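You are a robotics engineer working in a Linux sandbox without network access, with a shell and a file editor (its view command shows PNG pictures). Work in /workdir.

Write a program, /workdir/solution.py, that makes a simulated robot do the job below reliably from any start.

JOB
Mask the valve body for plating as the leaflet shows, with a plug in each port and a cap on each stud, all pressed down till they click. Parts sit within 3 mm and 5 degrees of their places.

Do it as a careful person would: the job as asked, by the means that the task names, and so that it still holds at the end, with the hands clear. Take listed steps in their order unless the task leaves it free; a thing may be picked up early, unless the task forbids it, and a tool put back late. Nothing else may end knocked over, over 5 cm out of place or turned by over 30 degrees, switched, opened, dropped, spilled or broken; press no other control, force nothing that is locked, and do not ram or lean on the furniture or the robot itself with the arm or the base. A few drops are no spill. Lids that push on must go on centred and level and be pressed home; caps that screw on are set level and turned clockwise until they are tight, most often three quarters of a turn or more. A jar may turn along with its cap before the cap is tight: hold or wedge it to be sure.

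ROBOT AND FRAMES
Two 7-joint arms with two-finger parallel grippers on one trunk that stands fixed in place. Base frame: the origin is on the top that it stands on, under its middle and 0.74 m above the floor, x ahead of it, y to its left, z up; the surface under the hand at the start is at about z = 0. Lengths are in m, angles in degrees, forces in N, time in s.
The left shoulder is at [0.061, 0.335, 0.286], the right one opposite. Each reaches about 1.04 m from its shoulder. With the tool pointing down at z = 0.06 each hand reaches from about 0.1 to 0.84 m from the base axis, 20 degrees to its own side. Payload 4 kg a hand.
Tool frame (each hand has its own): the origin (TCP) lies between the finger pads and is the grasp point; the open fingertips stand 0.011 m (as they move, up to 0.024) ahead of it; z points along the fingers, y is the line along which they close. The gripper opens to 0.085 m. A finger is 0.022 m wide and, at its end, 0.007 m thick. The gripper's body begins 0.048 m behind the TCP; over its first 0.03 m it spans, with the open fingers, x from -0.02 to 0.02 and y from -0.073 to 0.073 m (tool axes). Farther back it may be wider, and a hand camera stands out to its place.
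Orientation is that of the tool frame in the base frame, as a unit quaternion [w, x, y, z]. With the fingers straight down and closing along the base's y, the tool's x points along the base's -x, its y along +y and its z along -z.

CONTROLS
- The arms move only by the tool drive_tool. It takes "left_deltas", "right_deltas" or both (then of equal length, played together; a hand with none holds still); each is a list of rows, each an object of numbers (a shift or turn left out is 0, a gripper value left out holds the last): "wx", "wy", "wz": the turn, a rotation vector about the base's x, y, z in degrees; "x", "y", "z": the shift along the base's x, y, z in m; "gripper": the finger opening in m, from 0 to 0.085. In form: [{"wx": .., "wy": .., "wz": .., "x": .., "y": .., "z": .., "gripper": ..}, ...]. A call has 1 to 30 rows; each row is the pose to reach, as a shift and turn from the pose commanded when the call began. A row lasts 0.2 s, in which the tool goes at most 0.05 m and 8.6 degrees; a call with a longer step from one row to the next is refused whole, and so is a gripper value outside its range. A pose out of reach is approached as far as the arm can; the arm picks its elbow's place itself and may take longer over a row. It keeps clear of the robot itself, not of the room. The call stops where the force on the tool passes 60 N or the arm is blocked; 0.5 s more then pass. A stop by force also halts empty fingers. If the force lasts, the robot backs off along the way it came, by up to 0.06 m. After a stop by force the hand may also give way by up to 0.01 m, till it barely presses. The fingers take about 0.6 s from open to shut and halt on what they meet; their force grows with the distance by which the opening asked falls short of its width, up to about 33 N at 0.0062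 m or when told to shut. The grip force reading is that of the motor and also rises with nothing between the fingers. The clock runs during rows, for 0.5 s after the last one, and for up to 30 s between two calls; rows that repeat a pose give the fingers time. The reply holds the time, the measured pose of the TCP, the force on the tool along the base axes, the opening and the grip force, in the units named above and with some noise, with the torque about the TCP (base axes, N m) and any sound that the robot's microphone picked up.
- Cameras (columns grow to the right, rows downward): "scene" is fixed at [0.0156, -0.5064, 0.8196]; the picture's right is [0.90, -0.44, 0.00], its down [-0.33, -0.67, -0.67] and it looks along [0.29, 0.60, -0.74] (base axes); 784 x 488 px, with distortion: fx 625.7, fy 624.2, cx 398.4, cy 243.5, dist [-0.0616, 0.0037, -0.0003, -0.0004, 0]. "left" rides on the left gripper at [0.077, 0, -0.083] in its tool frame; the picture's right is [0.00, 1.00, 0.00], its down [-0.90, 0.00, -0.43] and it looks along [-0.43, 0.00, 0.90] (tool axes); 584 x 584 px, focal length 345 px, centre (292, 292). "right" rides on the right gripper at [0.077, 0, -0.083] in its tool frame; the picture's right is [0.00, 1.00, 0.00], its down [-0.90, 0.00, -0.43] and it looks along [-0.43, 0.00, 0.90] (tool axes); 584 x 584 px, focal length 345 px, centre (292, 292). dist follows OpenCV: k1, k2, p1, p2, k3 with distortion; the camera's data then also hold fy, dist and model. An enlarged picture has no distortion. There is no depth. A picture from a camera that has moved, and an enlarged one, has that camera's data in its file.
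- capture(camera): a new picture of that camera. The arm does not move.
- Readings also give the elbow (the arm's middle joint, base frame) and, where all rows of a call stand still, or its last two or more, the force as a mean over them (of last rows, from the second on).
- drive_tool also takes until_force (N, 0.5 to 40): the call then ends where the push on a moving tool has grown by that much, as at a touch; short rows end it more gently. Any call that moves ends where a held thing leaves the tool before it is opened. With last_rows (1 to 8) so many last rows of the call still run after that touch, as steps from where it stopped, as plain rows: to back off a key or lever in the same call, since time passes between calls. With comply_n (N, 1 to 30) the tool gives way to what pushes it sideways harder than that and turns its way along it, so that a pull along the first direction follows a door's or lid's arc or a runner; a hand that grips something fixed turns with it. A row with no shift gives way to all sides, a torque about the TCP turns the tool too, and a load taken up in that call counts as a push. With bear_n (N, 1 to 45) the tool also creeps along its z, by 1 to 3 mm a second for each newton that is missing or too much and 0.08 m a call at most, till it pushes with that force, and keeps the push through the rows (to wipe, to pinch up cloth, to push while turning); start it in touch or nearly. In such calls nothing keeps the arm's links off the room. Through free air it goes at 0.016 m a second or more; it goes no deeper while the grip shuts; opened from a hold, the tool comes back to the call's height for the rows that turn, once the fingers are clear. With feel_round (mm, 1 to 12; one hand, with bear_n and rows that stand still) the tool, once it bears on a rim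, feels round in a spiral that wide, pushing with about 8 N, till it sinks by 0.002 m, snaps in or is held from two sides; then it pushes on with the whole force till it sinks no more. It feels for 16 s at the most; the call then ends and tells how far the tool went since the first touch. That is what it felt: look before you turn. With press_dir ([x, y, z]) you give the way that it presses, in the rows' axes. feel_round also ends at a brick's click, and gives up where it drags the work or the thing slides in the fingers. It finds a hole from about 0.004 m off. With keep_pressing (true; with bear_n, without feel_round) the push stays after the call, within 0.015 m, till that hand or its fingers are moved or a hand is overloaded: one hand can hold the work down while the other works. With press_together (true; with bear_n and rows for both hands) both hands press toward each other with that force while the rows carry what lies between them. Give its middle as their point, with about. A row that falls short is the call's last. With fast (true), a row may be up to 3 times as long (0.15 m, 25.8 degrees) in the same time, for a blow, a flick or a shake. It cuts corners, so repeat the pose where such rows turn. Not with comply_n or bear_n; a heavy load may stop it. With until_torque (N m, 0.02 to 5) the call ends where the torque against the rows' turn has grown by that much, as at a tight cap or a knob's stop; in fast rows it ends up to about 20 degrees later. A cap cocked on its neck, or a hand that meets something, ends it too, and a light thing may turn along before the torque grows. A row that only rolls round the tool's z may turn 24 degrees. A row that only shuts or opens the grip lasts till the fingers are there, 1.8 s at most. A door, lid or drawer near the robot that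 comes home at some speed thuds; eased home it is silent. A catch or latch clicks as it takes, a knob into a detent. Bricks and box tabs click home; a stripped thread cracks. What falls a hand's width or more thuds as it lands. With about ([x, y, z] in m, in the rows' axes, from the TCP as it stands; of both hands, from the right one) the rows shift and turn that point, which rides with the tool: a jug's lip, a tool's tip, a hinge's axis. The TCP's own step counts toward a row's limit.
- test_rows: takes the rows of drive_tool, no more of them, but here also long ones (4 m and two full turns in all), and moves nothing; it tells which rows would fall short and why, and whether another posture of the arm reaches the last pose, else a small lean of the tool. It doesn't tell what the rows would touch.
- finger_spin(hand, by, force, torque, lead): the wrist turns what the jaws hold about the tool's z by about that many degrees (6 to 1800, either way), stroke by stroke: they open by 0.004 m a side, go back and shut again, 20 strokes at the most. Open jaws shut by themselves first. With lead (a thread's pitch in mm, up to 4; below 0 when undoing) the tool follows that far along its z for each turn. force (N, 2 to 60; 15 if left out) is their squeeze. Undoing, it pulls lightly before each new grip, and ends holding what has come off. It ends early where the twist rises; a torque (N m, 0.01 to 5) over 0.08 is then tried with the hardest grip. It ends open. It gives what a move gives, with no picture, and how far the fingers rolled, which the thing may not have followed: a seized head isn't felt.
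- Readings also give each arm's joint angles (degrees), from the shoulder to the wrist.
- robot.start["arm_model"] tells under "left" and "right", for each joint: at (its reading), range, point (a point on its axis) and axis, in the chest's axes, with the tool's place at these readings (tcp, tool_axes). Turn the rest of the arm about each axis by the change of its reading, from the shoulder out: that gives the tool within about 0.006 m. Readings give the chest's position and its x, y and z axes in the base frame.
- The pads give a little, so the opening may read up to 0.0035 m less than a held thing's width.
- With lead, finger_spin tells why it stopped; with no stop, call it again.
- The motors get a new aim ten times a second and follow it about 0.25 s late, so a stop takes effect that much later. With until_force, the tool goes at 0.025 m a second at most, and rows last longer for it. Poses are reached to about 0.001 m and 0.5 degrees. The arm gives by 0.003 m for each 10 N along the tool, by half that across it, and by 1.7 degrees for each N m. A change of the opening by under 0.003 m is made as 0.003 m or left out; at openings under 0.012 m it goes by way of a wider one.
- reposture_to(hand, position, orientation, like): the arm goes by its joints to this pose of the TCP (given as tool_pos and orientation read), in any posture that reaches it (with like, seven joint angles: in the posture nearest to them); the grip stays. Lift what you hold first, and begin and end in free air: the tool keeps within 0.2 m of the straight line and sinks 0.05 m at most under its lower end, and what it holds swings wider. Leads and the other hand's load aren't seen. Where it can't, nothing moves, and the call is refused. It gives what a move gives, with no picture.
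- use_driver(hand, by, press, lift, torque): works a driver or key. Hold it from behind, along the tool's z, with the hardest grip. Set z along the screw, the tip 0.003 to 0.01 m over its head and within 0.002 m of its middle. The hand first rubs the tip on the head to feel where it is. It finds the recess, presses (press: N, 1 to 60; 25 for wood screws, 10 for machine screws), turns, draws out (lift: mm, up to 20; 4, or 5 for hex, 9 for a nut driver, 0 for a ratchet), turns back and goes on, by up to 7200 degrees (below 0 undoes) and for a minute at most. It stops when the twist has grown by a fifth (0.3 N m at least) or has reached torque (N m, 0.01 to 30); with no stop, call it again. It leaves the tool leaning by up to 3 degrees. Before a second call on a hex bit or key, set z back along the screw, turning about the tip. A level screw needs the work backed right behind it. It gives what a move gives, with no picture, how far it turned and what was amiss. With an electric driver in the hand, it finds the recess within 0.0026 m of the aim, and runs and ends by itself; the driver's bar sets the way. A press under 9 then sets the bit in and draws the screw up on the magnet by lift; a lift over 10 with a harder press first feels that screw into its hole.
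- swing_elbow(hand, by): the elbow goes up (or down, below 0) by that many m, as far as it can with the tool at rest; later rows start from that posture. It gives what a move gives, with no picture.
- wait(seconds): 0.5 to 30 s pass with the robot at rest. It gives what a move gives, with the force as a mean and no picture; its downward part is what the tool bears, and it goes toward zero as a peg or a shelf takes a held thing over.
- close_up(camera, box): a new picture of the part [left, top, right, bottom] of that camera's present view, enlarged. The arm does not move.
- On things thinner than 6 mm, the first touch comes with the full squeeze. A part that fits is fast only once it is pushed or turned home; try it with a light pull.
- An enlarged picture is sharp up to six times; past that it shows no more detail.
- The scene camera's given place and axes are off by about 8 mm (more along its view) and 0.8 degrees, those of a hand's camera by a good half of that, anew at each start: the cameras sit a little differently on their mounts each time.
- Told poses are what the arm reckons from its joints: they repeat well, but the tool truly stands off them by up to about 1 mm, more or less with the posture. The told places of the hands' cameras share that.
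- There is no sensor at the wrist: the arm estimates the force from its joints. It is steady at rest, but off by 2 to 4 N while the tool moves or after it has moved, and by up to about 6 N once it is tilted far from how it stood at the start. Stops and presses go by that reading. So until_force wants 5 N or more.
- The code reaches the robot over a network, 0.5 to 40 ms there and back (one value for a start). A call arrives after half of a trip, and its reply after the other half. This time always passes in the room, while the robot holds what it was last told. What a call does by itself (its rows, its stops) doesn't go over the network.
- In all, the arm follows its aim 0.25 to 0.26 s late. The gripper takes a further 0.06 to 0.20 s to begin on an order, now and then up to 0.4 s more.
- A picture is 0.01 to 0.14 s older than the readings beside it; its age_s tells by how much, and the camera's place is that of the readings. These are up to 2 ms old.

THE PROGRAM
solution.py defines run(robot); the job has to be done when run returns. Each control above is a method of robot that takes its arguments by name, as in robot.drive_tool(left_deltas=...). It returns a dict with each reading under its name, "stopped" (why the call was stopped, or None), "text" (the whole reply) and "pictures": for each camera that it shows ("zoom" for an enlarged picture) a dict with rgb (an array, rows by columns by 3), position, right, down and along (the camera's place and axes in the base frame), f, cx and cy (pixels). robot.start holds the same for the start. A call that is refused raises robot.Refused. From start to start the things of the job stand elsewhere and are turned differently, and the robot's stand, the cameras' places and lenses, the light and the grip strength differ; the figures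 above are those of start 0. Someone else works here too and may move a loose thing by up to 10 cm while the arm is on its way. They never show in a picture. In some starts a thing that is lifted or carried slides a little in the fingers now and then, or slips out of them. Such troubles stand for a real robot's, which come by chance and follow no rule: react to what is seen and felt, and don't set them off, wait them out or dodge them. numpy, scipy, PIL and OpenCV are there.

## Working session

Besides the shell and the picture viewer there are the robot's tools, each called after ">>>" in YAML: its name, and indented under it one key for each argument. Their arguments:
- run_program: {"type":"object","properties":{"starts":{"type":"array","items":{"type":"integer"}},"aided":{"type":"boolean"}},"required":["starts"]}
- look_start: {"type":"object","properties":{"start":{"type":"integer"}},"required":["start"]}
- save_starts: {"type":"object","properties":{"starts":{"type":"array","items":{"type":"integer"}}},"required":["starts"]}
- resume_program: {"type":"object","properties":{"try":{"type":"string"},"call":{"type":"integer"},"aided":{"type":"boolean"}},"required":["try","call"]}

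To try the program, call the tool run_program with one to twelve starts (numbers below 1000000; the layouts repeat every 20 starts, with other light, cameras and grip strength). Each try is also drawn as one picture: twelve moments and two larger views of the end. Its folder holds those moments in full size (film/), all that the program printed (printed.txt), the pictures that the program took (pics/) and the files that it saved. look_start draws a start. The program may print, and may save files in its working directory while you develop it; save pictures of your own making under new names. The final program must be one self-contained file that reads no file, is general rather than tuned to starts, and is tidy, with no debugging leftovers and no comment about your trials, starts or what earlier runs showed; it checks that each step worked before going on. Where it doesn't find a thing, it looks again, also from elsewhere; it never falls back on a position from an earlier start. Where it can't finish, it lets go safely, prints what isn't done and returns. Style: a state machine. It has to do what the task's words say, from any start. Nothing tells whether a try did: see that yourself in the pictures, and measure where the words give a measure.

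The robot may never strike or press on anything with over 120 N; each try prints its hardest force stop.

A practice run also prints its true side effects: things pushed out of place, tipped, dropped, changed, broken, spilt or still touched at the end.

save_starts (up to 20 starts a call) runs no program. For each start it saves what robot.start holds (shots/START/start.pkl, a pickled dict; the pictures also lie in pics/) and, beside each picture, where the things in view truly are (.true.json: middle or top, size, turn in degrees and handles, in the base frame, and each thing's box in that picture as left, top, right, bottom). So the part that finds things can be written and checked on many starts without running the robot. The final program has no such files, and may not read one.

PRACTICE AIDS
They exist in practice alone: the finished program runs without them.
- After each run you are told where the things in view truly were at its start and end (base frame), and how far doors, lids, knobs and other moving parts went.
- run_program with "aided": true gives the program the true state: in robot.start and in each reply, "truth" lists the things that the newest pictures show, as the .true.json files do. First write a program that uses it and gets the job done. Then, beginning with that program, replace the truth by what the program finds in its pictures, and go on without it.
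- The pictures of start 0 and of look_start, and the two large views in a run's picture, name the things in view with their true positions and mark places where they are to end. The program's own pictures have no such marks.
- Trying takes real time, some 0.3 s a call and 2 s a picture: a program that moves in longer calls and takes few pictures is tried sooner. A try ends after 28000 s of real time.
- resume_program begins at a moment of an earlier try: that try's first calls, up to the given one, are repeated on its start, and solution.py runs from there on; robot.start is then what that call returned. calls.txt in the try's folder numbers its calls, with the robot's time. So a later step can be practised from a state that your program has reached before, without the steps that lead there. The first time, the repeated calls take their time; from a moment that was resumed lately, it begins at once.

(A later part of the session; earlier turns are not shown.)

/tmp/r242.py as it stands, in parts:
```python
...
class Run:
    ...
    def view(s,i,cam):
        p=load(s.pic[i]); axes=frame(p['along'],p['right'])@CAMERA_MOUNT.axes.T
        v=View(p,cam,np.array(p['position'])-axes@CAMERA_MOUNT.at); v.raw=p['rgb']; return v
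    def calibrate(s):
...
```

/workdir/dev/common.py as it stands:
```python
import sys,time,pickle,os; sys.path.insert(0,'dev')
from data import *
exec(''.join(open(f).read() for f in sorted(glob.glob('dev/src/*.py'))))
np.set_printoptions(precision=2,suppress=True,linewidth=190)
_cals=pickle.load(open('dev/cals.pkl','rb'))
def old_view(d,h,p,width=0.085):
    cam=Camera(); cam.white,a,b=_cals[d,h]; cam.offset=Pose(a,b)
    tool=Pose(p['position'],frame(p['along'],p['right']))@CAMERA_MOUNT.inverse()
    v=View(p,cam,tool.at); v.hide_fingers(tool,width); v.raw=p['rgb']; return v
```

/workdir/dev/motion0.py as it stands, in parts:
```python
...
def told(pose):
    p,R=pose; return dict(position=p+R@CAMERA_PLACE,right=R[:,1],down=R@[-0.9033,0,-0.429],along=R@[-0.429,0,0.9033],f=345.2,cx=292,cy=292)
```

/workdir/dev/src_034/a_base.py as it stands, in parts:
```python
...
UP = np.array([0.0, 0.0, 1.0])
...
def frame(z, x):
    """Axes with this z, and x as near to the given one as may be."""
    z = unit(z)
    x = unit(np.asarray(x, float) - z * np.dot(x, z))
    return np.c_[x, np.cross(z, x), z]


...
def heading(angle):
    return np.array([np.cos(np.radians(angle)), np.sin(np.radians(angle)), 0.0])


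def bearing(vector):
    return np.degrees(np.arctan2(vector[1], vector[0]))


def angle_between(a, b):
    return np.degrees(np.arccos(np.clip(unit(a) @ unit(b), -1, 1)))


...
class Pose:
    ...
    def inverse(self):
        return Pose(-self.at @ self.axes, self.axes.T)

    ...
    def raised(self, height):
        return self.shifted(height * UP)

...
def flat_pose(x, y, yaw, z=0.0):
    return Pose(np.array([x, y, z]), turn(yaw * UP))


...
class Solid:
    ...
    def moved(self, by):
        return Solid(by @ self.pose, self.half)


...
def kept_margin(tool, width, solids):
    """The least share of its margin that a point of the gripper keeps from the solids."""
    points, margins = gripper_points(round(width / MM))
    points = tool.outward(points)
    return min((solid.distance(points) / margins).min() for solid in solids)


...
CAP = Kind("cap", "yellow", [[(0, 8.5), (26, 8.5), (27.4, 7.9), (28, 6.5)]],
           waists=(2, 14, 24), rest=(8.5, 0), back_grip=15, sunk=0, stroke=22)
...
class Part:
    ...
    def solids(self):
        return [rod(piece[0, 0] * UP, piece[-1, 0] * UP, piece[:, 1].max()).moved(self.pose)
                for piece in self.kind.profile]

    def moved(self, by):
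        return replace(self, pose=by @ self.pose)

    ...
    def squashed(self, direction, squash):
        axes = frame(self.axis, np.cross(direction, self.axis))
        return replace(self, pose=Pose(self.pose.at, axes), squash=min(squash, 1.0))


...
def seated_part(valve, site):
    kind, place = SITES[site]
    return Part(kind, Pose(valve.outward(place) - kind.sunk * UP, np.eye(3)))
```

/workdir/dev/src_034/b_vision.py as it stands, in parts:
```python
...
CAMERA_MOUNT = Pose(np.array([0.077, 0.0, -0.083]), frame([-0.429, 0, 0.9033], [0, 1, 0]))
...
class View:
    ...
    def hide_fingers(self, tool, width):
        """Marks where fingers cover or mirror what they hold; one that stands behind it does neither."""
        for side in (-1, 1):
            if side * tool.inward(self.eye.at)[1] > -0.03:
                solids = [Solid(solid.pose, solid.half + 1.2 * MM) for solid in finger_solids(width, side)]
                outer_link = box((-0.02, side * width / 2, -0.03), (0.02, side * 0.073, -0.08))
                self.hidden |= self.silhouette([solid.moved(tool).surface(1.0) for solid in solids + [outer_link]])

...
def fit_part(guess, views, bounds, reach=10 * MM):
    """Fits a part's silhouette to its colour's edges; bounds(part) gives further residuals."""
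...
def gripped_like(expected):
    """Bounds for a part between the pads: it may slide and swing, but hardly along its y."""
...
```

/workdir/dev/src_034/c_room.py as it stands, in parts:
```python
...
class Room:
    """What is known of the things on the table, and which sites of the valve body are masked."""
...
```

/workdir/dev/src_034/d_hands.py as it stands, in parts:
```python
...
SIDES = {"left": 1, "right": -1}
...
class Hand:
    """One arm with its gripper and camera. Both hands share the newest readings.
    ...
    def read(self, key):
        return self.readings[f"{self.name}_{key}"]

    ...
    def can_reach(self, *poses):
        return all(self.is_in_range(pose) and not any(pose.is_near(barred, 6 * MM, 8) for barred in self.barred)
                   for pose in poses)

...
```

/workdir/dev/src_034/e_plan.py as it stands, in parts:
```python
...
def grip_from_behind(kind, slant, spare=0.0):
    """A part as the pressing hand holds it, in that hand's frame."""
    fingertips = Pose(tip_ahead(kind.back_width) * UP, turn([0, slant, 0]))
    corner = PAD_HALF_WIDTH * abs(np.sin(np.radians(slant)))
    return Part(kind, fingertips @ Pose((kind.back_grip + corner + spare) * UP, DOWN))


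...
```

```bash
cd /workdir && cat > /tmp/a243.py <<'E'
exec(open('/tmp/r242.py').read())
r=Run('runs/034_start243'); cams=r.calibrate()
ix={r.pic[i].split('/')[-1][:3]:i for i in r.pic}
L,R=[Hand(None,x,{}) for x in SIDES]; L.other,R.other=R,L
room=Room(); room.valve=flat_pose(.18,-.081,18,.042); room.filled={0,1,2,3}
for hand in (L,R):
  for tilt in (0,):
    held=grip_from_behind(CAP,tilt); front=seated_part(room.valve,4).pose.at; solids=room.solids()
    out=[]
    for yaw in range(-120,61,12):
        pose=Pose(front,frame(UP,heading(yaw)))@Pose(held.pose.at,frame(held.axis,[1,0,0])).inverse()
        out.append('%d:%s%.2f'%(yaw,'' if hand.can_reach(pose,pose.raised(.14)) else 'X',min(kept_margin(pose.raised(h),.026,solids) for h in (0,.025,.05))))
    print(hand.name,' '.join(out))
for a,b in (('339','340'),('345','346'),('352','353')):
    for cam in ('left','right'):
        v=r.view(ix[b],cams[cam]); tool=v.told@CAMERA_MOUNT.inverse(); v.hide_fingers(tool,.0168)
        e=grip_from_behind(CAP,0).moved(tool).squashed(tool.axes[:,1],.0168/.017); s=fit_part(e,[v],gripped_like(e)); h=s.moved(tool.inverse())
        print(b,cam,'yaw %.0f'%bearing(tool.axes[:,0]),'lean %.1f'%angle_between(tool.axes[:,2],-UP),tool.at*1e3,'held',h.pose.at*1e3,h.axis,s.match)
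E
python3 /tmp/a243.py
```

```text
right 4 [ 0.18 -0.08  0.04] 0.2351620950146174 [-1.27 -2.61 -5.57]
left 4 [ 0.18 -0.08  0.04] 0.21757361112655516 [-0.15 -0.91  3.77]
left -120:4.21 -108:4.98 -96:2.27 -84:1.58 -72:2.10 -60:1.58 -48:2.27 -36:4.98 -24:5.33 -12:5.33 0:4.71 12:3.96 24:4.00 36:4.12 48:3.88 60:4.21
right -120:4.21 -108:X4.98 -96:2.27 -84:1.58 -72:2.10 -60:1.58 -48:2.27 -36:4.98 -24:5.33 -12:5.33 0:4.71 12:3.96 24:4.00 36:4.12 48:3.88 60:4.21
340 left yaw -17 lean 6.4 [ 129.71 -115.    119.09] held [ 0.84  1.58 44.5 ] [ 0.05 -0.   -1.  ] 0.6871657754010695
340 right yaw -17 lean 6.4 [ 129.71 -115.    119.09] held [ 2.14 -1.24 43.07] [-0.03 -0.01 -1.  ] 0.7582089552238805
346 left yaw -53 lean 0.8 [ 132.31 -114.41  118.19] held [ 1.06 -1.15 44.75] [ 0.05 -0.01 -1.  ] 0.672316384180791
346 right yaw -53 lean 0.8 [ 132.31 -114.41  118.19] held [ 2.12 -1.24 43.07] [-0.03 -0.01 -1.  ] 0.7676470588235295
353 left yaw -85 lean 1.3 [ 133.52 -114.25  118.56] held [ 1.14 -1.15 44.73] [ 0.04 -0.   -1.  ] 0.6467236467236467
353 right yaw -85 lean 1.3 [ 133.52 -114.25  118.56] held [ 2.23 -1.25 43.01] [-0.04 -0.01 -1.  ] 0.744807121661721
```

```bash
cd /workdir && md5sum solution.py dev/final_034.py && wc -l solution.py dev/src/*.py && awk 'length>120' solution.py | wc -l
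```

```text
c7bcdb78e32d4c6e830d614824e7853a  solution.py
c7bcdb78e32d4c6e830d614824e7853a  dev/final_034.py
  1701 solution.py
   304 dev/src/a_base.py
   401 dev/src/b_vision.py
   133 dev/src/c_room.py
   187 dev/src/d_hands.py
   180 dev/src/e_plan.py
   496 dev/src/f_job.py
  3402 total
0
```

```bash
cd /workdir && cat dev/src/f_job.py
```

```text
# ---------------------------------------------------------------- the job

TRAVEL_HEIGHT, CLEAR_HEIGHT, OVERHEAD, SAFE_TIP_HEIGHT = 0.21, 0.28, 0.4, 78 * MM
# The left camera's places and tilts for a survey; the last ones serve when something is still missing.
SURVEY_EYES = [((0.36, 0.15, 0.45), 20), ((0.13, 0.19, 0.42), 25), ((0.36, 0.4, 0.45), 12), ((0.03, 0.11, 0.45), 25)]
# Swing from the easy yaw, tilt of the fingers, slant of the line of sight, and distance.
CALIBRATION_EYES = [(-90, 25, 0, 0.2), (-90, 0, 17, 0.2), (0, 0, 17, 0.25), (90, 0, 17, 0.2)]
PRESS_FORCE, TAMP_FORCE = 32, 40
MOST_STEPS, MOST_SETBACKS, MOST_SURVEYS, MOST_PRESSES, MOST_VISITS = 250, 10, 4, 3, 2


class State(Enum):
    START = auto()
    SURVEY = auto()
    CALIBRATE = auto()
    CHOOSE = auto()
    INSPECT = auto()
    PLAN = auto()
    PICK = auto()
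    HAND_OVER = auto()
    PUT_DOWN = auto()
    ALIGN = auto()
    PRESS = auto()
    CHECK = auto()
    TAMP = auto()
    RECOVER = auto()
    FINISH = auto()
    END = auto()


@dataclass(eq=False)
class Spot:
    """Where a loose part was seen, and how often a hand has gone there for it."""
    kind: Kind
    place: np.ndarray
    visits: int = 0


@dataclass
class Effort:
    """What the present site has taken so far."""
    setbacks: int = 0
    surveys: int = 0
    put_downs: int = 0
    presses: int = 0
    pressed_home: bool = False


class Job:
    """The state machine. Each state is the method of that name, and returns the next state."""

    def __init__(self, robot):
        readings = dict(robot.start)
        self.troubles = (Setback, robot.Refused, ValueError)    # the last from a fit that has too little to go on
        self.hands = left, right = [Hand(robot, name, readings) for name in SIDES]
        left.other, right.other = right, left
        self.room, self.effort, self.spots, self.uncalibrated = Room(), Effort(), [], list(self.hands)
        self.hand = left                                # the hand at work
        self.spot = self.part = self.grasp = None       # the part to be picked
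        self.views = []                                 # the views of it from above
        self.boards, self.other_parts = [], []          # what lies round it
        self.held = self.held_width = None              # the part in the hand's frame, and its width there
        self.pressers, self.slant = [], 0               # the hands that can seat it, and at what slant
        self.seat = None                                # the pose that does so

    @property
    def site(self):
        return min(set(range(len(SITES))) - self.room.filled)

    @property
    def kind(self):
        return SITES[self.site][0]

    def run(self):
        state, steps = State.START, 0
        while state is not State.END:
            steps += 1
            if steps > MOST_STEPS or self.effort.setbacks >= MOST_SETBACKS:
                state = State.FINISH
            try:
                state = getattr(self, state.name.lower())()
            except self.troubles as setback:
                print(f"{state.name}: {setback}")
                self.effort.setbacks += 1
                state = State.RECOVER

    # ------------------------------------------------------------ getting about

    def is_free(self, hand, pose):
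        return hand.can_reach(pose) and is_clear(pose, hand.width, self.room.solids(), 15 * MM)

    def gets_to(self, hand, goal):
        """Tries to take a hand to a pose in free air, by way of the table's middle if the straight way won't do."""
        if all(self.is_free(hand, pose) for pose in hand.path([goal], 0.06, 40)[:-1]) and hand.travel(goal):
            return True
        hub = Pose(np.array([0.32, 0.16 * hand.side, 0.31]), DOWN)
        if hand.travel(Pose(hub.at, oriented(hand.easy_yaw(hub)))) and hand.travel(goal):
            return True
        hand.barred.append(goal)
        return False

    def bring(self, hand, goal):
        if not self.gets_to(hand, goal):
            raise Setback(f"the {hand.name} hand found no way")

    def withdraw(self, hand):
        """Draws a hand back along its fingers and up to where it may travel; upright, if the wrist needs that."""
        if hand.pose.at[2] < TRAVEL_HEIGHT + 0.05:
            back = hand.pose.backed(0.07)
            high = back.raised(max(0, TRAVEL_HEIGHT - back.at[2]))
            straightened = Pose(high.at, oriented(yaw_and_lean(high.axes)[0]))
            routes = (ways for ways in ([back, high], [back, straightened]) if hand.way_is_open(*ways))
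            hand.go(*next(routes, [straightened]))

    def park(self, hand):
        place = Pose(np.array([0.18, 0.63 * hand.side, 0.34]), DOWN)
        if apart(hand.pose.at, place.at) > 0.02:
            self.bring(hand, Pose(place.at, oriented(hand.easy_yaw(place))))

    def send(self, hand, goal):
        """Makes this the hand at work, with the other one out of its way."""
        self.park(hand.other)
        self.hand = hand
        self.bring(hand, goal)

    def hands_for(self, place):
        """Both hands, first the one on the place's side or, near the middle, the one at work."""
        return sorted(self.hands, key=lambda hand: -hand.side * place[1] - 0.15 * (hand is self.hand))

    # ------------------------------------------------------------ looking

    def look_down_on(self, place, hands):
        """A wide view from above a place; the valve body is followed in it."""
        for pull, hand, swing in product((0, 0.04, 0.08), hands, (0, 60, -60)):
            eye = np.r_[place[:2], OVERHEAD] + pull * heading(bearing(TABLE_MIDDLE - place))
            pose = looking_from(eye, hand.easy_yaw(Pose(eye, DOWN)) + swing, 12)
            if self.is_free(hand, pose):
                self.send(hand, pose)
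                view = hand.look()
                self.room.hide_fixtures(view)
                return view, self.room.spot_valve(view)
        raise Setback("no hand can look down on the place")

    def look_aslant(self, place):
        """An enlarged view of a place from a step aside, where least stands in the line of sight."""
        hand, solids = self.hand, self.room.solids()

        def merit(pose):
            sight = np.linspace(place, pose.outward(CAMERA_MOUNT.at), 40)[3:]
            return min(0.02, *(solid.distance(sight).min() for solid in solids)) - 0.02 * apart(pose.at, TABLE_MIDDLE)

        poses = [pose for pose in map(hand.pose.shifted, 0.1 * circle(8)) if self.is_free(hand, pose)]
        if not poses:
            raise Setback("there is no room for a second look")
        self.bring(hand, max(poses, key=merit))
        return hand.look(place, 0.05)

    def check_hold(self):
        if not self.hand.holds:
            raise Setback(f"the {self.kind.name} has slipped out")

    def measure_held(self, *lookers):
        """Finds how the part now sits in the fingers; returns the views."""
        hand = self.hand
        self.check_hold()
        expected = self.held.moved(hand.pose).squashed(hand.pose.axes[:, 1], hand.width / self.held_width)
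        views = [looker.look(expected.middle, 0.04) for looker in lookers]
        seen = fit_part(expected, views, gripped_like(expected))
        if seen.match < 0.35:
            raise Setback(f"the {self.kind.name} can't be made out in the fingers")
        self.held = seen.moved(hand.pose.inverse())
        return views

    def take_hold(self, hand, part, width):
        """Shuts the fingers on a part and checks that it is between them."""
        hand.grip(0)
        if not (hand.holds and 0.55 * width < hand.width < width + 4 * MM):
            hand.barred.append(hand.pose)
            raise Setback(f"the {hand.name} hand didn't get hold of the {part.kind.name}")
        held = part.moved(hand.pose.inverse())
        self.hand, self.held, self.held_width = hand, held.shifted(held.middle * [0, -1, 0]), width

    # ------------------------------------------------------------ states

    def start(self):
        for hand in sorted(self.hands, key=lambda each: -each.side * each.pose.at[1]):
            x, y, _ = hand.pose.at
            hand.go(Pose(np.array([min(x, 0.42), y, 0.36]), hand.pose.axes))
            self.park(hand)
        return State.SURVEY

    def survey(self):
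        """Looks over the table with both hands for the leaflet, the valve body and the loose parts."""
        room, views = self.room, []
        self.effort.surveys += 1
        if self.effort.surveys > MOST_SURVEYS:
            return State.FINISH
        for hand in (self.hand, self.hand.other):
            for eye, tilt in SURVEY_EYES[:2 if self.effort.surveys == 1 else None]:
                pose = looking_from(np.array(eye) * [1, hand.side, 1], 0, tilt)
                if self.is_free(hand, pose):
                    self.send(hand, pose)
                    hand.grip(FULL_OPENING)
                    views.append(hand.look())
        room.leaflet = find_leaflet(views) or room.leaflet
        room.rectifier = find_rectifier(views) or room.rectifier
        for view in views:
            room.hide_fixtures(view)
        if room.leaflet is None or not any(room.spot_valve(view) for view in views) and room.valve_in_doubt:
            return State.SURVEY
        self.spots = []
        for view, kind in product(views, KINDS):
            for place in room.spots(view, kind):
                if all(spot.kind is not kind or apart(spot.place, place) > 0.022 for spot in self.spots):
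                    self.spots.append(Spot(kind, place))
        return State.CHOOSE

    def calibrate(self):
        """Calibrates a hand's camera from several views of the open ports."""
        hand, sightings = self.hand if self.hand in self.uncalibrated else self.hand.other, []
        hand.camera.offset = Camera().offset
        for swing, tilt, slant, distance in CALIBRATION_EYES:
            target = self.room.valve.at
            yaw = hand.easy_yaw(Pose(target, DOWN)) + hand.side * swing
            sight = turn(yaw * UP) @ turn([0, -slant, 0]) @ UP
            poses = (looking_from(target + sight * (distance + more), yaw, tilt) for more in (0, 0.04, 0.08, 0.12))
            pose = next((pose for pose in poses if self.is_free(hand, pose)), None)
            if pose is not None:
                self.send(hand, pose)
                view = hand.look(target, 0.087)
                if self.room.spot_valve(view):
                    sightings.append((view, self.room.valve))
                else:
                    self.look_down_on(target, [hand])
        if len(sightings) < 2:
            self.room.valve_in_doubt = True
            raise Setback(f"the {hand.name} hand can't see the valve body from near by")
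        valve, error = calibrate_camera(hand.camera, sightings)
        if not error < 0.45 * MM:
            raise Setback("the views of the valve body don't agree")
        self.room.valve = valve
        self.uncalibrated.remove(hand)
        return State.CHOOSE

    def choose(self):
        """Chooses a part for the next site; those near the valve body go first, to make room."""
        if self.room.valve_in_doubt or self.room.leaflet is None:
            return State.SURVEY
        if self.uncalibrated:
            return State.CALIBRATE
        if len(self.room.filled) == len(SITES):
            return State.FINISH
        spots = [spot for spot in self.spots if spot.kind is self.kind and spot.visits < MOST_VISITS]
        if not spots:
            return State.SURVEY
        self.spot = min(spots, key=lambda spot: (spot.visits, apart(spot.place, self.room.valve.at)))
        self.spot.visits += 1
        return State.INSPECT

    def inspect(self):
        """Finds the chosen part's exact pose, and what lies round it."""
        spot = self.spot
        for _ in range(3):
            wide, _ = self.look_down_on(spot.place, self.hands_for(spot.place))
            places = [place for place in self.room.spots(wide, spot.kind) if apart(place, spot.place) < 0.14]
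            if not places:
                self.spots.remove(spot)
                return State.CHOOSE
            before, spot.place = spot.place, min(places, key=lambda place: apart(place, spot.place))
            if apart(before, spot.place) < 0.03:
                break
        self.views = [self.hand.look(spot.place, 0.05)]
        self.part = find_part(spot.kind, self.views[0], self.look_aslant(spot.place), spot.place)
        if self.part.match < 0.58:
            return State.CHOOSE
        self.boards, self.other_parts = self.room.boards(wide, self.part), self.room.other_parts(wide, self.part)
        return State.PLAN

    def plan(self):
        """Plans the grasp; where nothing else will do, the fingers may nudge other loose parts."""
        self.pressers, self.slant = find_pressers(self.hands, self.room, self.site)
        if not self.pressers:
            self.room.valve_in_doubt = True
            raise Setback(f"no hand reaches the {self.kind.name}'s site")
        hands, solids = self.hands_for(self.part.middle), self.room.solids() + self.boards
        self.grasp = best_grasp(self.part, hands, self.pressers, self.slant, solids + self.other_parts)
        if self.grasp is None and self.spot.visits > 1:
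            self.grasp = best_grasp(self.part, hands, self.pressers, self.slant, solids)
        return State.CHOOSE if self.grasp is None else State.PICK

    def pick(self):
        """Takes the part, after a last look from just above it."""
        hand, tool, part = self.grasp.hand, self.grasp.tool, self.part
        self.send(hand, tool.backed(APPROACH))
        if not hand.way_is_open(tool):
            hand.barred.append(tool)
            return State.PLAN
        hand.go(tool.backed(max(0.04, SAFE_TIP_HEIGHT - part.lowest)), width=self.grasp.opening)
        self.views.append(hand.look(part.middle, 0.04))
        seen = fit_part(part, self.views[-1:], as_high_as(part))
        if seen.match < 0.25 or apart(seen.middle, part.middle) > 4 * MM or angle_between(seen.axis, part.axis) > 8:
            raise Setback(f"the {part.kind.name} isn't where it was")
        if part.kind is CAP and not faces_right_way(part, self.views):
            hand.go(tool.backed(APPROACH))
            self.part = part.turned_round()
            return State.PLAN
        tool = tool.shifted(seen.middle - part.middle)
        hand.close_in(tool)
        self.take_hold(hand, seen, self.grasp.width)
        self.spots.remove(self.spot)
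        self.effort.surveys = 0
        hand.feel_toward(tool.backed(0.03), force=15)
        hand.go(tool.backed(APPROACH))
        self.check_hold()
        if seat_pose(hand, self.room, self.site, self.held) is not None:
            return State.ALIGN
        if hand.other in self.pressers and take_pose(hand, self.held, hand.width, self.slant) is not None:
            return State.HAND_OVER
        return State.PUT_DOWN

    def hand_over(self):
        """The other hand takes the part from behind, with both cameras on it."""
        giver, taker, kind = self.hand, self.hand.other, self.kind

        def taking():
            pose = take_pose(giver, self.held, giver.width, self.slant)
            if pose is None:
                raise Setback(f"the {kind.name} sits too badly in the fingers to be handed over")
            return giver.pose @ pose

        self.bring(giver, offer_pose(giver.side).backed(0.06))
        giver.go(offer_pose(giver.side))
        self.bring(taker, taking().backed(0.14))
        taker.go(taking().backed(0.045), width=kind.back_width + 2 * TAKE_GAP)
        _, from_behind = self.measure_held(giver, taker)
        if kind is CAP and shows_bore(self.held.moved(giver.pose), from_behind):
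            raise Setback("the cap is held by its closed end")
        taker.close_in(taking())
        opening = self.held_width + 2 * TAKE_GAP
        self.take_hold(taker, self.held.moved(giver.pose), kind.back_width)
        giver.grip(opening)
        giver.go(giver.pose.backed(0.04))
        self.measure_held(giver, taker)
        self.withdraw(giver)
        self.park(giver)
        self.effort.presses = 0
        return State.ALIGN

    def put_down(self):
        """Lays the part on a free piece of table, from where it can be taken the right way."""
        hand, room = self.hand, self.room
        view, _ = self.look_down_on(TABLE_MIDDLE, [hand])
        part = self.held.moved(hand.pose)
        solids = room.solids() + room.boards(view, part) + room.other_parts(view, part)
        pose = resting_pose(hand, self.held, view, solids, self.effort.put_downs)
        self.effort.put_downs += 1
        if pose is None:
            raise Setback("there is no room to put the part down")
        self.bring(hand, pose.raised(APPROACH))
        hand.go(pose.raised(SAFE_TIP_HEIGHT))
        self.check_hold()
        hand.feel_toward(pose, force=8)
        hand.grip(self.held_width + 2 * TAKE_GAP)
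        self.spots.append(Spot(self.held.kind, hand.pose.outward(self.held.middle)))
        self.held = None
        self.withdraw(hand)
        return State.CHOOSE if self.effort.put_downs < MOST_SETBACKS else State.FINISH

    def align(self):
        """Hovers over the site, and measures the valve body and the part from there."""
        hand, room = self.hand, self.room
        hover = SAFE_TIP_HEIGHT - VALVE_TOP + self.kind.sunk

        def seating(like=None):
            pose = seat_pose(hand, room, self.site, self.held, like)
            if pose is None:
                raise Setback(f"the {hand.name} hand can't set the {self.kind.name} in")
            return pose

        self.seat = seating()
        for _ in range(3):
            planned = self.seat
            if not self.gets_to(hand, planned.raised(0.14)):
                return State.ALIGN
            hand.go(planned.raised(hover))
            if room.measure_valve(hand.look(room.valve.at, 0.075), room.filled):
                self.measure_held(hand)
                self.seat = seating(planned)
                if self.seat.is_near(planned, 12 * MM, 12):
                    return State.PRESS
                self.withdraw(hand)
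            else:
                self.withdraw(hand)
                room.valve_in_doubt = True
                if not any(self.look_down_on(place, [hand])[1] for place in (room.valve.at, TABLE_MIDDLE)):
                    break
                self.seat = seating()
        raise Setback("the valve body can't be made out")

    def press(self):
        """Sets the part in, feeling for the way if it meets a rim, and presses till it clicks."""
        hand, kind, seat = self.hand, self.kind, self.seat

        def on_rim():
            return hand.pose.at[2] - seat.at[2] > 0.6 * kind.stroke

        self.effort.presses += 1
        hand.heard_click = False
        hand.feel_toward(seat.raised(kind.stroke + 6 * MM))
        touched = hand.feel_toward(seat.raised(-6 * MM), step=1.5 * MM, force=8)
        if touched and on_rim():
            hand.bear_down(PRESS_FORCE, feel_round=4)
        if not touched or on_rim():
            if self.effort.presses >= MOST_PRESSES:
                raise Setback(f"the {kind.name} doesn't go in")
            self.withdraw(hand)
            return State.ALIGN
        hand.bear_down(PRESS_FORCE)
        hand.grip(kind.back_width + 2 * RELEASE_GAP)
        self.held, self.effort.pressed_home = None, hand.heard_click
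        self.withdraw(hand)
        return State.CHECK

    def check(self):
        """Looks whether the part is in its site, and whether the earlier ones still are."""
        room, site = self.room, self.site
        view = self.hand.look(room.valve.at, 0.09)
        if not room.measure_valve(view, room.filled | {site}):
            self.look_down_on(room.valve.at, self.hands_for(room.valve.at))
            view = self.hand.look(room.valve.at, 0.09)
            room.measure_valve(view, room.filled | {site})
        shares = {each: covered(view, room.valve, each) for each in room.filled | {site}}
        missing = {each for each, share in shares.items() if share is not None and share < 0.3}
        if not self.effort.pressed_home:
            if stands_in_site(view, room.valve, site):
                return State.TAMP
            missing.add(site)
        room.filled = set(shares) - missing
        if missing:
            self.spots, self.effort.pressed_home = [], False
            raise Setback("a part isn't in its site")
        self.effort = Effort()
        for hand in self.hands:
            hand.barred.clear()
        return State.CHOOSE

    def tamp(self):
        """Presses a part that stands in its site, but hasn't clicked, with the shut fingertips."""
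        on_top = Part(self.kind, Pose((tip_ahead(0) + self.kind.length) * UP, DOWN))
        for hand in (self.hand, self.hand.other):
            pose = seat_pose(hand, self.room, self.site, on_top)
            if pose is not None:
                self.send(hand, pose.raised(0.12))
                hand.heard_click = False
                hand.go(pose.raised(0.03), width=0)
                hand.feel_toward(pose.raised(-4 * MM), step=2 * MM, force=8)
                hand.bear_down(TAMP_FORCE)
                self.effort.pressed_home = hand.heard_click or abs(hand.pose.at[2] - pose.at[2]) < 2.5 * MM
                self.withdraw(hand)
                if self.effort.pressed_home:
                    return State.CHECK
        raise Setback(f"the {self.kind.name} doesn't click")

    def recover(self):
        """Gets both hands into free air, and goes on from what is then in them."""
        hand, lost = self.hand, self.held is not None and not self.hand.holds
        if lost:
            self.held, self.spots, self.effort.pressed_home = None, [], False
        over_site = lost and apart(hand.pose.at, seated_part(self.room.valve, self.site).middle) < 0.03
        for each in (hand.other, hand):
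            if each.holds and (each is not hand or self.held is None):
                each.grip(min(each.width + 2 * TAKE_GAP, FULL_OPENING))
            self.withdraw(each)
        if self.held is not None:
            return State.PUT_DOWN
        return State.CHECK if over_site or self.effort.pressed_home else State.CHOOSE

    def finish(self):
        """Sets down what is still held, takes both hands clear and tells what isn't done."""
        for hand in (self.hand.other, self.hand):
            try:
                if hand.holds:
                    hand.feel_toward(hand.pose.raised(-hand.pose.at[2]), force=8)
                    hand.grip(min(hand.width + 2 * TAKE_GAP, FULL_OPENING))
                self.withdraw(hand)
                hand.go(hand.pose.raised(max(0, CLEAR_HEIGHT - hand.pose.at[2])))
            except self.troubles as setback:
                print(f"FINISH: {setback}")
        undone = [kind.name for site, (kind, _) in enumerate(SITES) if site not in self.room.filled]
        print(f"Not done: {', '.join(undone)}." if undone else "The valve body is masked.")
        return State.END


def run(robot):
    Job(robot).run()
```

```bash
cd /workdir && cat dev/src/e_plan.py dev/src/d_hands.py
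```

```text
# ---------------------------------------------------------------- planning

APPROACH = 0.18
FLOOR_GAP, GOOD_BITE, FULL_BITE = 2.5 * MM, 3 * MM, 10 * MM
TAKE_GAP, RELEASE_GAP = 7 * MM, 4.5 * MM
# The gap between each open finger and the part, and what a narrow one adds to a grasp's cost.
GAPS = [(6 * MM, 0), (3.5 * MM, 1), (2 * MM, 2.5)]
# How far the hand may lean about its closing line, raising the camera, and what that adds to the cost.
PITCHES = [(0, 0), (12, 1.2), (-12, 1.2), (24, 2.4), (-24, 2.4), (36, 13), (-36, 13), (48, 18)]
# How far the pressing hand may slant about its closing line, where no hand reaches a site upright.
SLANTS = (0, 12)
DETOUR_COST, LEAST_KEPT_MARGIN = 8, 0.25


def offer_pose(side):
    """Where a hand holds a part out to the other: from its own side, with the part's front end down."""
    lean = turn([0, 15, 0]) @ turn([25 * side, 0, 0])
    return Pose(np.array([0.3, 0.06 * side, 0.18]), lean @ frame([0, -side, 0], -UP))


def grip_from_behind(kind, slant, spare=0.0):
    """A part as the pressing hand holds it, in that hand's frame."""
    fingertips = Pose(tip_ahead(kind.back_width) * UP, turn([0, slant, 0]))
    corner = PAD_HALF_WIDTH * abs(np.sin(np.radians(slant)))
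    return Part(kind, fingertips @ Pose((kind.back_grip + corner + spare) * UP, DOWN))


def lies_along(axis):
    """Whether a part with this axis in the tool frame points away from the hand, as it must to be pressed in."""
    return -axis[2] > np.cos(np.radians(15))


def lies_across(axis):
    """Whether a part with this axis in the tool frame has its back end clear of the fingers and the camera."""
    return -axis[0] > np.cos(np.radians(30))


def take_pose(giver, held, width, slant, most_spare=6):
    """Where the other hand can take a held part from behind, in the giver's frame, or None.

    Its fingers may end up to most_spare mm short of their usual place, to keep off the giver's.
    """
    if not lies_across(held.axis):
        return None
    kind, solids = held.kind, HAND_SOLIDS + finger_solids(width, -1) + finger_solids(width, 1)
    for spare in np.arange(most_spare + 1) * MM:
        front = Pose(held.pose.at, frame(held.axis, [0, -giver.side, 0]))
        pose = front @ grip_from_behind(kind, slant, spare).pose.inverse()
        if all(is_clear(pose, kind.back_width + 2 * gap, solids, 0.5 * MM) for gap in (0, TAKE_GAP)):
            return pose if giver.other.is_in_range(offer_pose(giver.side) @ pose) else None
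    return None


def seat_pose(hand, room, site, held, like=None):
    """The tool pose that seats a held part, or None.

    It is turned like the given one, else toward the ports, but swings away from that to keep its margins.
    """
    if angle_between(held.axis, -UP) > 20:
        return None
    front, solids = seated_part(room.valve, site).pose.at, room.solids()
    ports = room.valve.outward(PORT_PLACES.mean(axis=0))
    facing = bearing(ports - front if like is None else like.axes[:, 0])
    opening, least_cost, best = held.kind.back_width + 2 * RELEASE_GAP, np.inf, None
    for swing in sorted(range(-180, 180, 4), key=abs):
        pose = (Pose(front, frame(UP, heading(facing + swing)))
                @ Pose(held.pose.at, frame(held.axis, [1, 0, 0])).inverse())
        if abs(swing) < least_cost and hand.can_reach(pose, pose.raised(0.14)):
            kept = min(kept_margin(pose.raised(height), opening, solids) for height in (0, 0.025, 0.05))
            cost = abs(swing) + 400 * max(0, 1 - kept)
            if kept > LEAST_KEPT_MARGIN and cost < least_cost:
                least_cost, best = cost, pose
    return best


def find_pressers(hands, room, site):
    """The hands that can seat a site's part, at the least slant at which any can; and that slant."""
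    for slant in SLANTS:
        held = grip_from_behind(SITES[site][0], slant)
        pressers = [hand for hand in hands if seat_pose(hand, room, site, held) is not None]
        if pressers:
            return pressers, slant
    return [], 0


@dataclass
class Grasp:
    """width is that of the part between the pads, opening that of the fingers on their way to it."""
    tool: Pose
    width: float
    opening: float
    cost: float
    hand: Hand = None


@dataclass
class Pinch:
    """A place between the pads and the line they close along; they must reach least_bite past it."""
    middle: np.ndarray
    line: np.ndarray
    width: float
    least_bite: float
    cost: float


def pinches(part):
    """The ways to pinch a part: across it, or end to end. Askew is a last resort, as that turns it."""
    if part.stands:
        lines = [heading(angle) for angle in range(0, 180, 15)]
    else:
        lines = [unit(np.cross(UP, part.axis))]
        for twist in range(-60, 61, 15):
            line = heading(bearing(part.axis) + twist)
            yield Pinch(part.middle, line, np.ptp(np.vstack(part.pieces) @ line), 0, 2 + abs(twist) / 4)
    for (rank, (along, width)), line in product(enumerate(part.kind.waists), lines):
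        yield Pinch(part.pose.outward(along * UP), line, width, GOOD_BITE, rank)


def grasps(part):
    """Grasps from above, upright or leaning, that reach well past the part's axis but not the floor."""
    floor = part.lowest + FLOOR_GAP
    for pinch, facing, (pitch, pitch_cost), roll in product(pinches(part), (1, -1), PITCHES, (0, 12, -12)):
        axes = frame(-UP, facing * np.cross(pinch.line, UP)) @ turn([roll, pitch, 0])
        for offset, (gap, gap_cost) in product(np.array([0, 4, -4, 7, -7]) * MM, GAPS):
            opening = pinch.width + 2 * gap
            droop = np.abs(axes[2, :2]) @ [PAD_HALF_WIDTH, opening / 2 + PAD_THICKNESS] + offset * axes[2, 0]
            deepest = min(FULL_BITE, (pinch.middle[2] - floor - droop) / -axes[2, 2])
            cost = pinch.cost + gap_cost + pitch_cost + abs(roll) / 10 + (offset / (5 * MM)) ** 2
            for rank, bite in enumerate(np.arange(deepest, pinch.least_bite, -3 * MM)):
                tool = Pose(pinch.middle - axes @ [offset, 0, tip_ahead(pinch.width) - bite], axes)
                yield Grasp(tool, pinch.width, opening, cost + 3 * rank + 3 * max(0, GOOD_BITE - bite) / MM)


def best_grasp(part, hands, pressers, slant, obstacles):
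    """The roomiest plain grasp, or None. One after which the part must be put down again costs more."""
    def least_cost(grasp):
        axis = part.axis @ grasp.tool.axes
        return grasp.cost + DETOUR_COST * (not lies_along(axis) and not lies_across(axis))

    solids, best = sorted(obstacles, key=lambda solid: solid.distance(part.middle)), None
    for grasp in sorted(grasps(part), key=least_cost):
        tool = grasp.tool
        if best is not None and least_cost(grasp) >= best.cost:
            break
        if not (all(is_clear(tool.backed(distance), grasp.opening, solids) for distance in (0, 0.02, 0.05, 0.1))
                and is_clear(tool, grasp.width + 5 * MM, part.solids) and is_clear(tool, grasp.width, solids)):
            continue
        held = part.moved(tool.inverse())
        tightness = sum(not is_clear(tool, grasp.opening, solids, spare * MM) for spare in (0.5, 1.5, 2.5))
        for rank, hand in enumerate(hands):
            if hand.can_reach(tool, tool.backed(APPROACH)):
                direct = (hand in pressers and lies_along(held.axis)
                          or hand.other in pressers and take_pose(hand, held, grasp.width, slant, 3) is not None)
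                cost = grasp.cost + tightness + 0.5 * rank + DETOUR_COST * (not direct)
                if best is None or cost < best.cost:
                    best = replace(grasp, cost=cost, hand=hand)
    return best


def resting_pose(hand, held, view, solids, attempt):
    """The tool pose that lays a held part on the roomiest piece of table in view, or None.

    Each further attempt turns it another way.
    """
    places = [TABLE_MIDDLE + [x, y, 10 * MM]
              for x, y in product(np.arange(-0.15, 0.13, 0.015), np.arange(-0.24, 0.25, 0.015))]
    places = np.array([place for place in places if view.shows(place + 0.04 * circle(8)).all()]).reshape(-1, 3)
    room_round = np.min([solid.distance(places) for solid in solids], axis=0)
    merits = np.minimum(room_round, 0.06) - 0.05 * np.linalg.norm(places - TABLE_MIDDLE, axis=1)
    tilt = 45 if abs(held.axis[2]) > 0.7 else 0
    lowest_points = np.vstack(held.pieces + [gripper_points(round(hand.width / MM))[0]])
    swings = np.roll([45, -45, 90, -90, 0, 135, -135], -attempt)
    for place, swing in product(places[np.argsort(-merits)[:np.sum(merits > 0.02)]], swings):
        axes = turn((hand.easy_yaw(Pose(place, DOWN)) + swing) * UP) @ oriented(0, [0, -tilt, 0])
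        pose = Pose(np.r_[(place - axes @ held.middle)[:2], 1.5 * MM - (lowest_points @ axes[2]).min()], axes)
        if abs(pose.backed(0.2).at[1]) < 0.25 and hand.can_reach(pose, pose.raised(APPROACH)) and all(
                is_clear(pose.raised(height), hand.width + 2 * TAKE_GAP, solids, 5 * MM) for height in (0, 0.05, 0.1)):
            return pose
    return None

# ---------------------------------------------------------------- the arms

SIDES = {"left": 1, "right": -1}
SHOULDER = np.array([0.06, 0.33, 0.286])
UPPER_ARM, FOREARM, WRIST_LENGTH = 0.42, 0.315, 0.309
JOINT_LIMITS, LEAST_BEND = np.array([172, 124, 172, 144, 172, 115, 170]), 15


class Setback(Exception):
    """A step didn't work out."""


def oriented(yaw, lean=(0, 0, 0)):
    """The axes of a tool that points down, is turned by yaw and then leaned by a rotation vector."""
    return turn(lean) @ turn(yaw * UP) @ DOWN


def looking_from(eye, yaw, tilt):
    """The tool pose that puts the camera there, with the fingers tilted toward the camera's side."""
    axes = turn(yaw * UP) @ oriented(0, [0, tilt, 0])
    return Pose(eye - axes @ CAMERA_MOUNT.at, axes)


def yaw_and_lean(axes):
    hinge = np.cross(-UP, axes[:, 2])
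    lean = hinge * angle_between(-UP, axes[:, 2]) / max(np.linalg.norm(hinge), 1e-9)
    return bearing((turn(-lean) @ axes @ DOWN)[:, 0]), lean


class Hand:
    """One arm with its gripper and camera. Both hands share the newest readings.

    barred holds poses that the hand has failed to reach or to grasp from, so as to try others.
    """

    def __init__(self, robot, name, readings):
        self.robot, self.name, self.side, self.readings = robot, name, SIDES[name], readings
        self.camera = Camera()
        self.other = None
        self.barred = []
        self.heard_click = False

    def read(self, key):
        return self.readings[f"{self.name}_{key}"]

    @property
    def pose(self):
        w, x, y, z = self.read("orientation")
        return Pose(np.array(self.read("tool_pos")), Rotation.from_quat([x, y, z, w]).as_matrix())

    @property
    def width(self):
        return self.read("gripper_width")

    @property
    def holds(self):
        return self.width > 5 * MM and self.read("grasp_force") > 8

    def joints(self, pose):
        """The joint angles that reach a pose with the elbow up."""
        mirror = np.diag([1, self.side, 1])
        wrist = mirror @ pose.backed(WRIST_LENGTH).at - SHOULDER
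        bend = np.arccos(np.clip((wrist @ wrist - UPPER_ARM ** 2 - FOREARM ** 2) / (2 * UPPER_ARM * FOREARM), -1, 1))
        lift = np.degrees(np.arctan2(np.hypot(*wrist[:2]), wrist[2])
                          - np.arctan2(FOREARM * np.sin(bend), UPPER_ARM + FOREARM * np.cos(bend)))
        forearm = turn(bearing(wrist) * UP) @ turn([0, lift + np.degrees(bend), 0])
        tool = forearm.T @ mirror @ pose.axes @ mirror @ turn(180 * UP)
        roll = (bearing(tool[:, 2]) + 90) % 180 - 90
        tool = turn(-roll * UP) @ tool
        pitch = np.degrees(np.arctan2(tool[0, 2], tool[2, 2]))
        return np.array([-bearing(wrist), lift, 0, np.degrees(bend), roll, pitch, bearing(tool[1, 1::-1])])

    def is_in_range(self, pose):
        joints = self.joints(pose)
        return np.all(np.abs(joints) < JOINT_LIMITS) and joints[3] > LEAST_BEND

    def can_reach(self, *poses):
        return all(self.is_in_range(pose) and not any(pose.is_near(barred, 6 * MM, 8) for barred in self.barred)
                   for pose in poses)

    def easy_yaw(self, pose):
        """The yaw at which the last joint is in the middle of its range."""
        return bearing(pose.backed(WRIST_LENGTH).at - SHOULDER * [1, self.side, 1]) + 180 * self.side

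    def path(self, ways, step, angle_step):
        """Poses in short steps through the ways, turning so that the last joint keeps in range."""
        at, (yaw, lean) = self.pose.at, yaw_and_lean(self.pose.axes)
        yaw = nearest_turn(yaw, self.easy_yaw(self.pose) - self.side * self.read("joint angles")[6])
        poses = []
        for way in ways:
            next_yaw, next_lean = yaw_and_lean(way.axes)
            next_yaw = nearest_turn(next_yaw, self.easy_yaw(way))
            swing = np.linalg.norm([*(next_lean - lean), next_yaw - yaw])
            count = int(max(np.linalg.norm(way.at - at) / step, swing / angle_step)) + 1
            poses += [Pose(at + (way.at - at) * share,
                           oriented(yaw + (next_yaw - yaw) * share, lean + (next_lean - lean) * share))
                      for share in np.arange(1, count + 1) / count]
            at, yaw, lean = way.at, next_yaw, next_lean
        return poses

    def deltas(self, poses, start, width=None):
        rows = [dict(zip(("x", "y", "z", "wx", "wy", "wz"), np.r_[
            pose.at - start.at, Rotation.from_matrix(pose.axes @ start.axes.T).as_rotvec(degrees=True)
        ].tolist())) for pose in poses]
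        if width is not None:
            rows[0]["gripper"] = float(width)
        return {f"{self.name}_deltas": rows}

    def way_is_open(self, *ways):
        """Whether the robot itself finds the straight lines through these poses within reach."""
        reply = self.robot.test_rows(**self.deltas(self.path(ways, 0.05, 20), self.pose))
        return "every row is in reach" in reply["text"]

    def drive(self, poses, start, width=None, **options):
        reply = self.robot.drive_tool(**self.deltas(poses, start, width), **options)
        self.readings.update(reply)
        self.heard_click |= any(line.startswith("heard") and ("snap" in line or "click" in line)
                                for line in reply["text"].splitlines())
        return reply

    def go(self, *ways, width=None):
        """Goes along straight lines through free air."""
        poses, start = self.path(ways, 0.04, 7) + [ways[-1]], self.pose
        for first in range(0, len(poses), 30):
            reply = self.drive(poses[first:first + 30], start, width)
            if reply["stopped"] or "out of reach" in reply["text"]:
                self.barred.append(ways[-1])
                raise Setback(f"the {self.name} hand didn't get through: {reply['stopped'] or 'out of reach'}")
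            start = poses[first:first + 30][-1]

    def feel_toward(self, goal, step=5 * MM, force=10):
        """Goes slowly toward a pose and stops at a touch; tells whether it touched anything."""
        poses, start = self.path([goal], step, 2) + [goal], self.pose
        for first in range(0, len(poses), 30):
            if self.drive(poses[first:first + 30], start, until_force=force)["stopped"]:
                return True
            start = poses[first:first + 30][-1]
        return False

    def close_in(self, goal):
        """Goes the last stretch along the fingers, slowly and exactly, with nothing to be touched."""
        for pose in (goal.backed(0.03), goal):
            self.feel_toward(pose)
            if not self.pose.is_near(pose, 2.5 * MM, 3):
                self.barred.append(goal)
                raise Setback(f"something is in the {self.name} hand's way")
            if not self.pose.is_near(pose, 0.8 * MM, 1):
                self.drive([pose] * 2, self.pose)

    def travel(self, goal):
        """Goes by the joints, in hops along the straight line with the elbow up; tells whether it got there."""
        for pose in self.path([goal], 0.3, 120):
            orientation = np.roll(Rotation.from_matrix(pose.axes).as_quat(), 1)
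            try:
                reply = self.robot.reposture_to(
                    hand=self.name, position=pose.at.tolist(), orientation=orientation.tolist(),
                    like=np.clip(self.joints(pose), -JOINT_LIMITS, JOINT_LIMITS).tolist())
            except self.robot.Refused:
                return False
            self.readings.update(reply)
            if reply["stopped"]:
                raise Setback(f"the {self.name} hand was stopped: {reply['stopped']}")
        return True

    def bear_down(self, force, **options):
        self.drive([self.pose] * 8, self.pose, bear_n=force, press_dir=(-UP).tolist(), **options)

    def grip(self, width):
        self.drive([self.pose] * 2, self.pose, width)

    def look(self, at=None, reach=None):
        """A view; with a point, an enlarged one of what lies within reach of it."""
        if at is None:
            picture = self.robot.capture(camera=self.name)["pictures"][self.name]
        else:
            local = (self.pose @ CAMERA_MOUNT @ self.camera.offset).inward(at)
            half = int(np.clip(FOCAL_LENGTH * reach / local[2], 49, PICTURE_SIZE / 2))
            middle = np.clip(PICTURE_SIZE / 2 + FOCAL_LENGTH * local[:2] / local[2], half, PICTURE_SIZE - half)
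            frame_box = [int(edge) for edge in (*(middle.round() - half), *(middle.round() + half))]
            picture = self.robot.close_up(camera=self.name, box=frame_box)["pictures"]["zoom"]
        view = View(picture, self.camera, self.pose.at)
        for hand in (self, self.other):
            if np.linalg.norm(hand.pose.at - self.pose.at) < 0.2:
                view.hide_fingers(hand.pose, hand.width)
        return view
```

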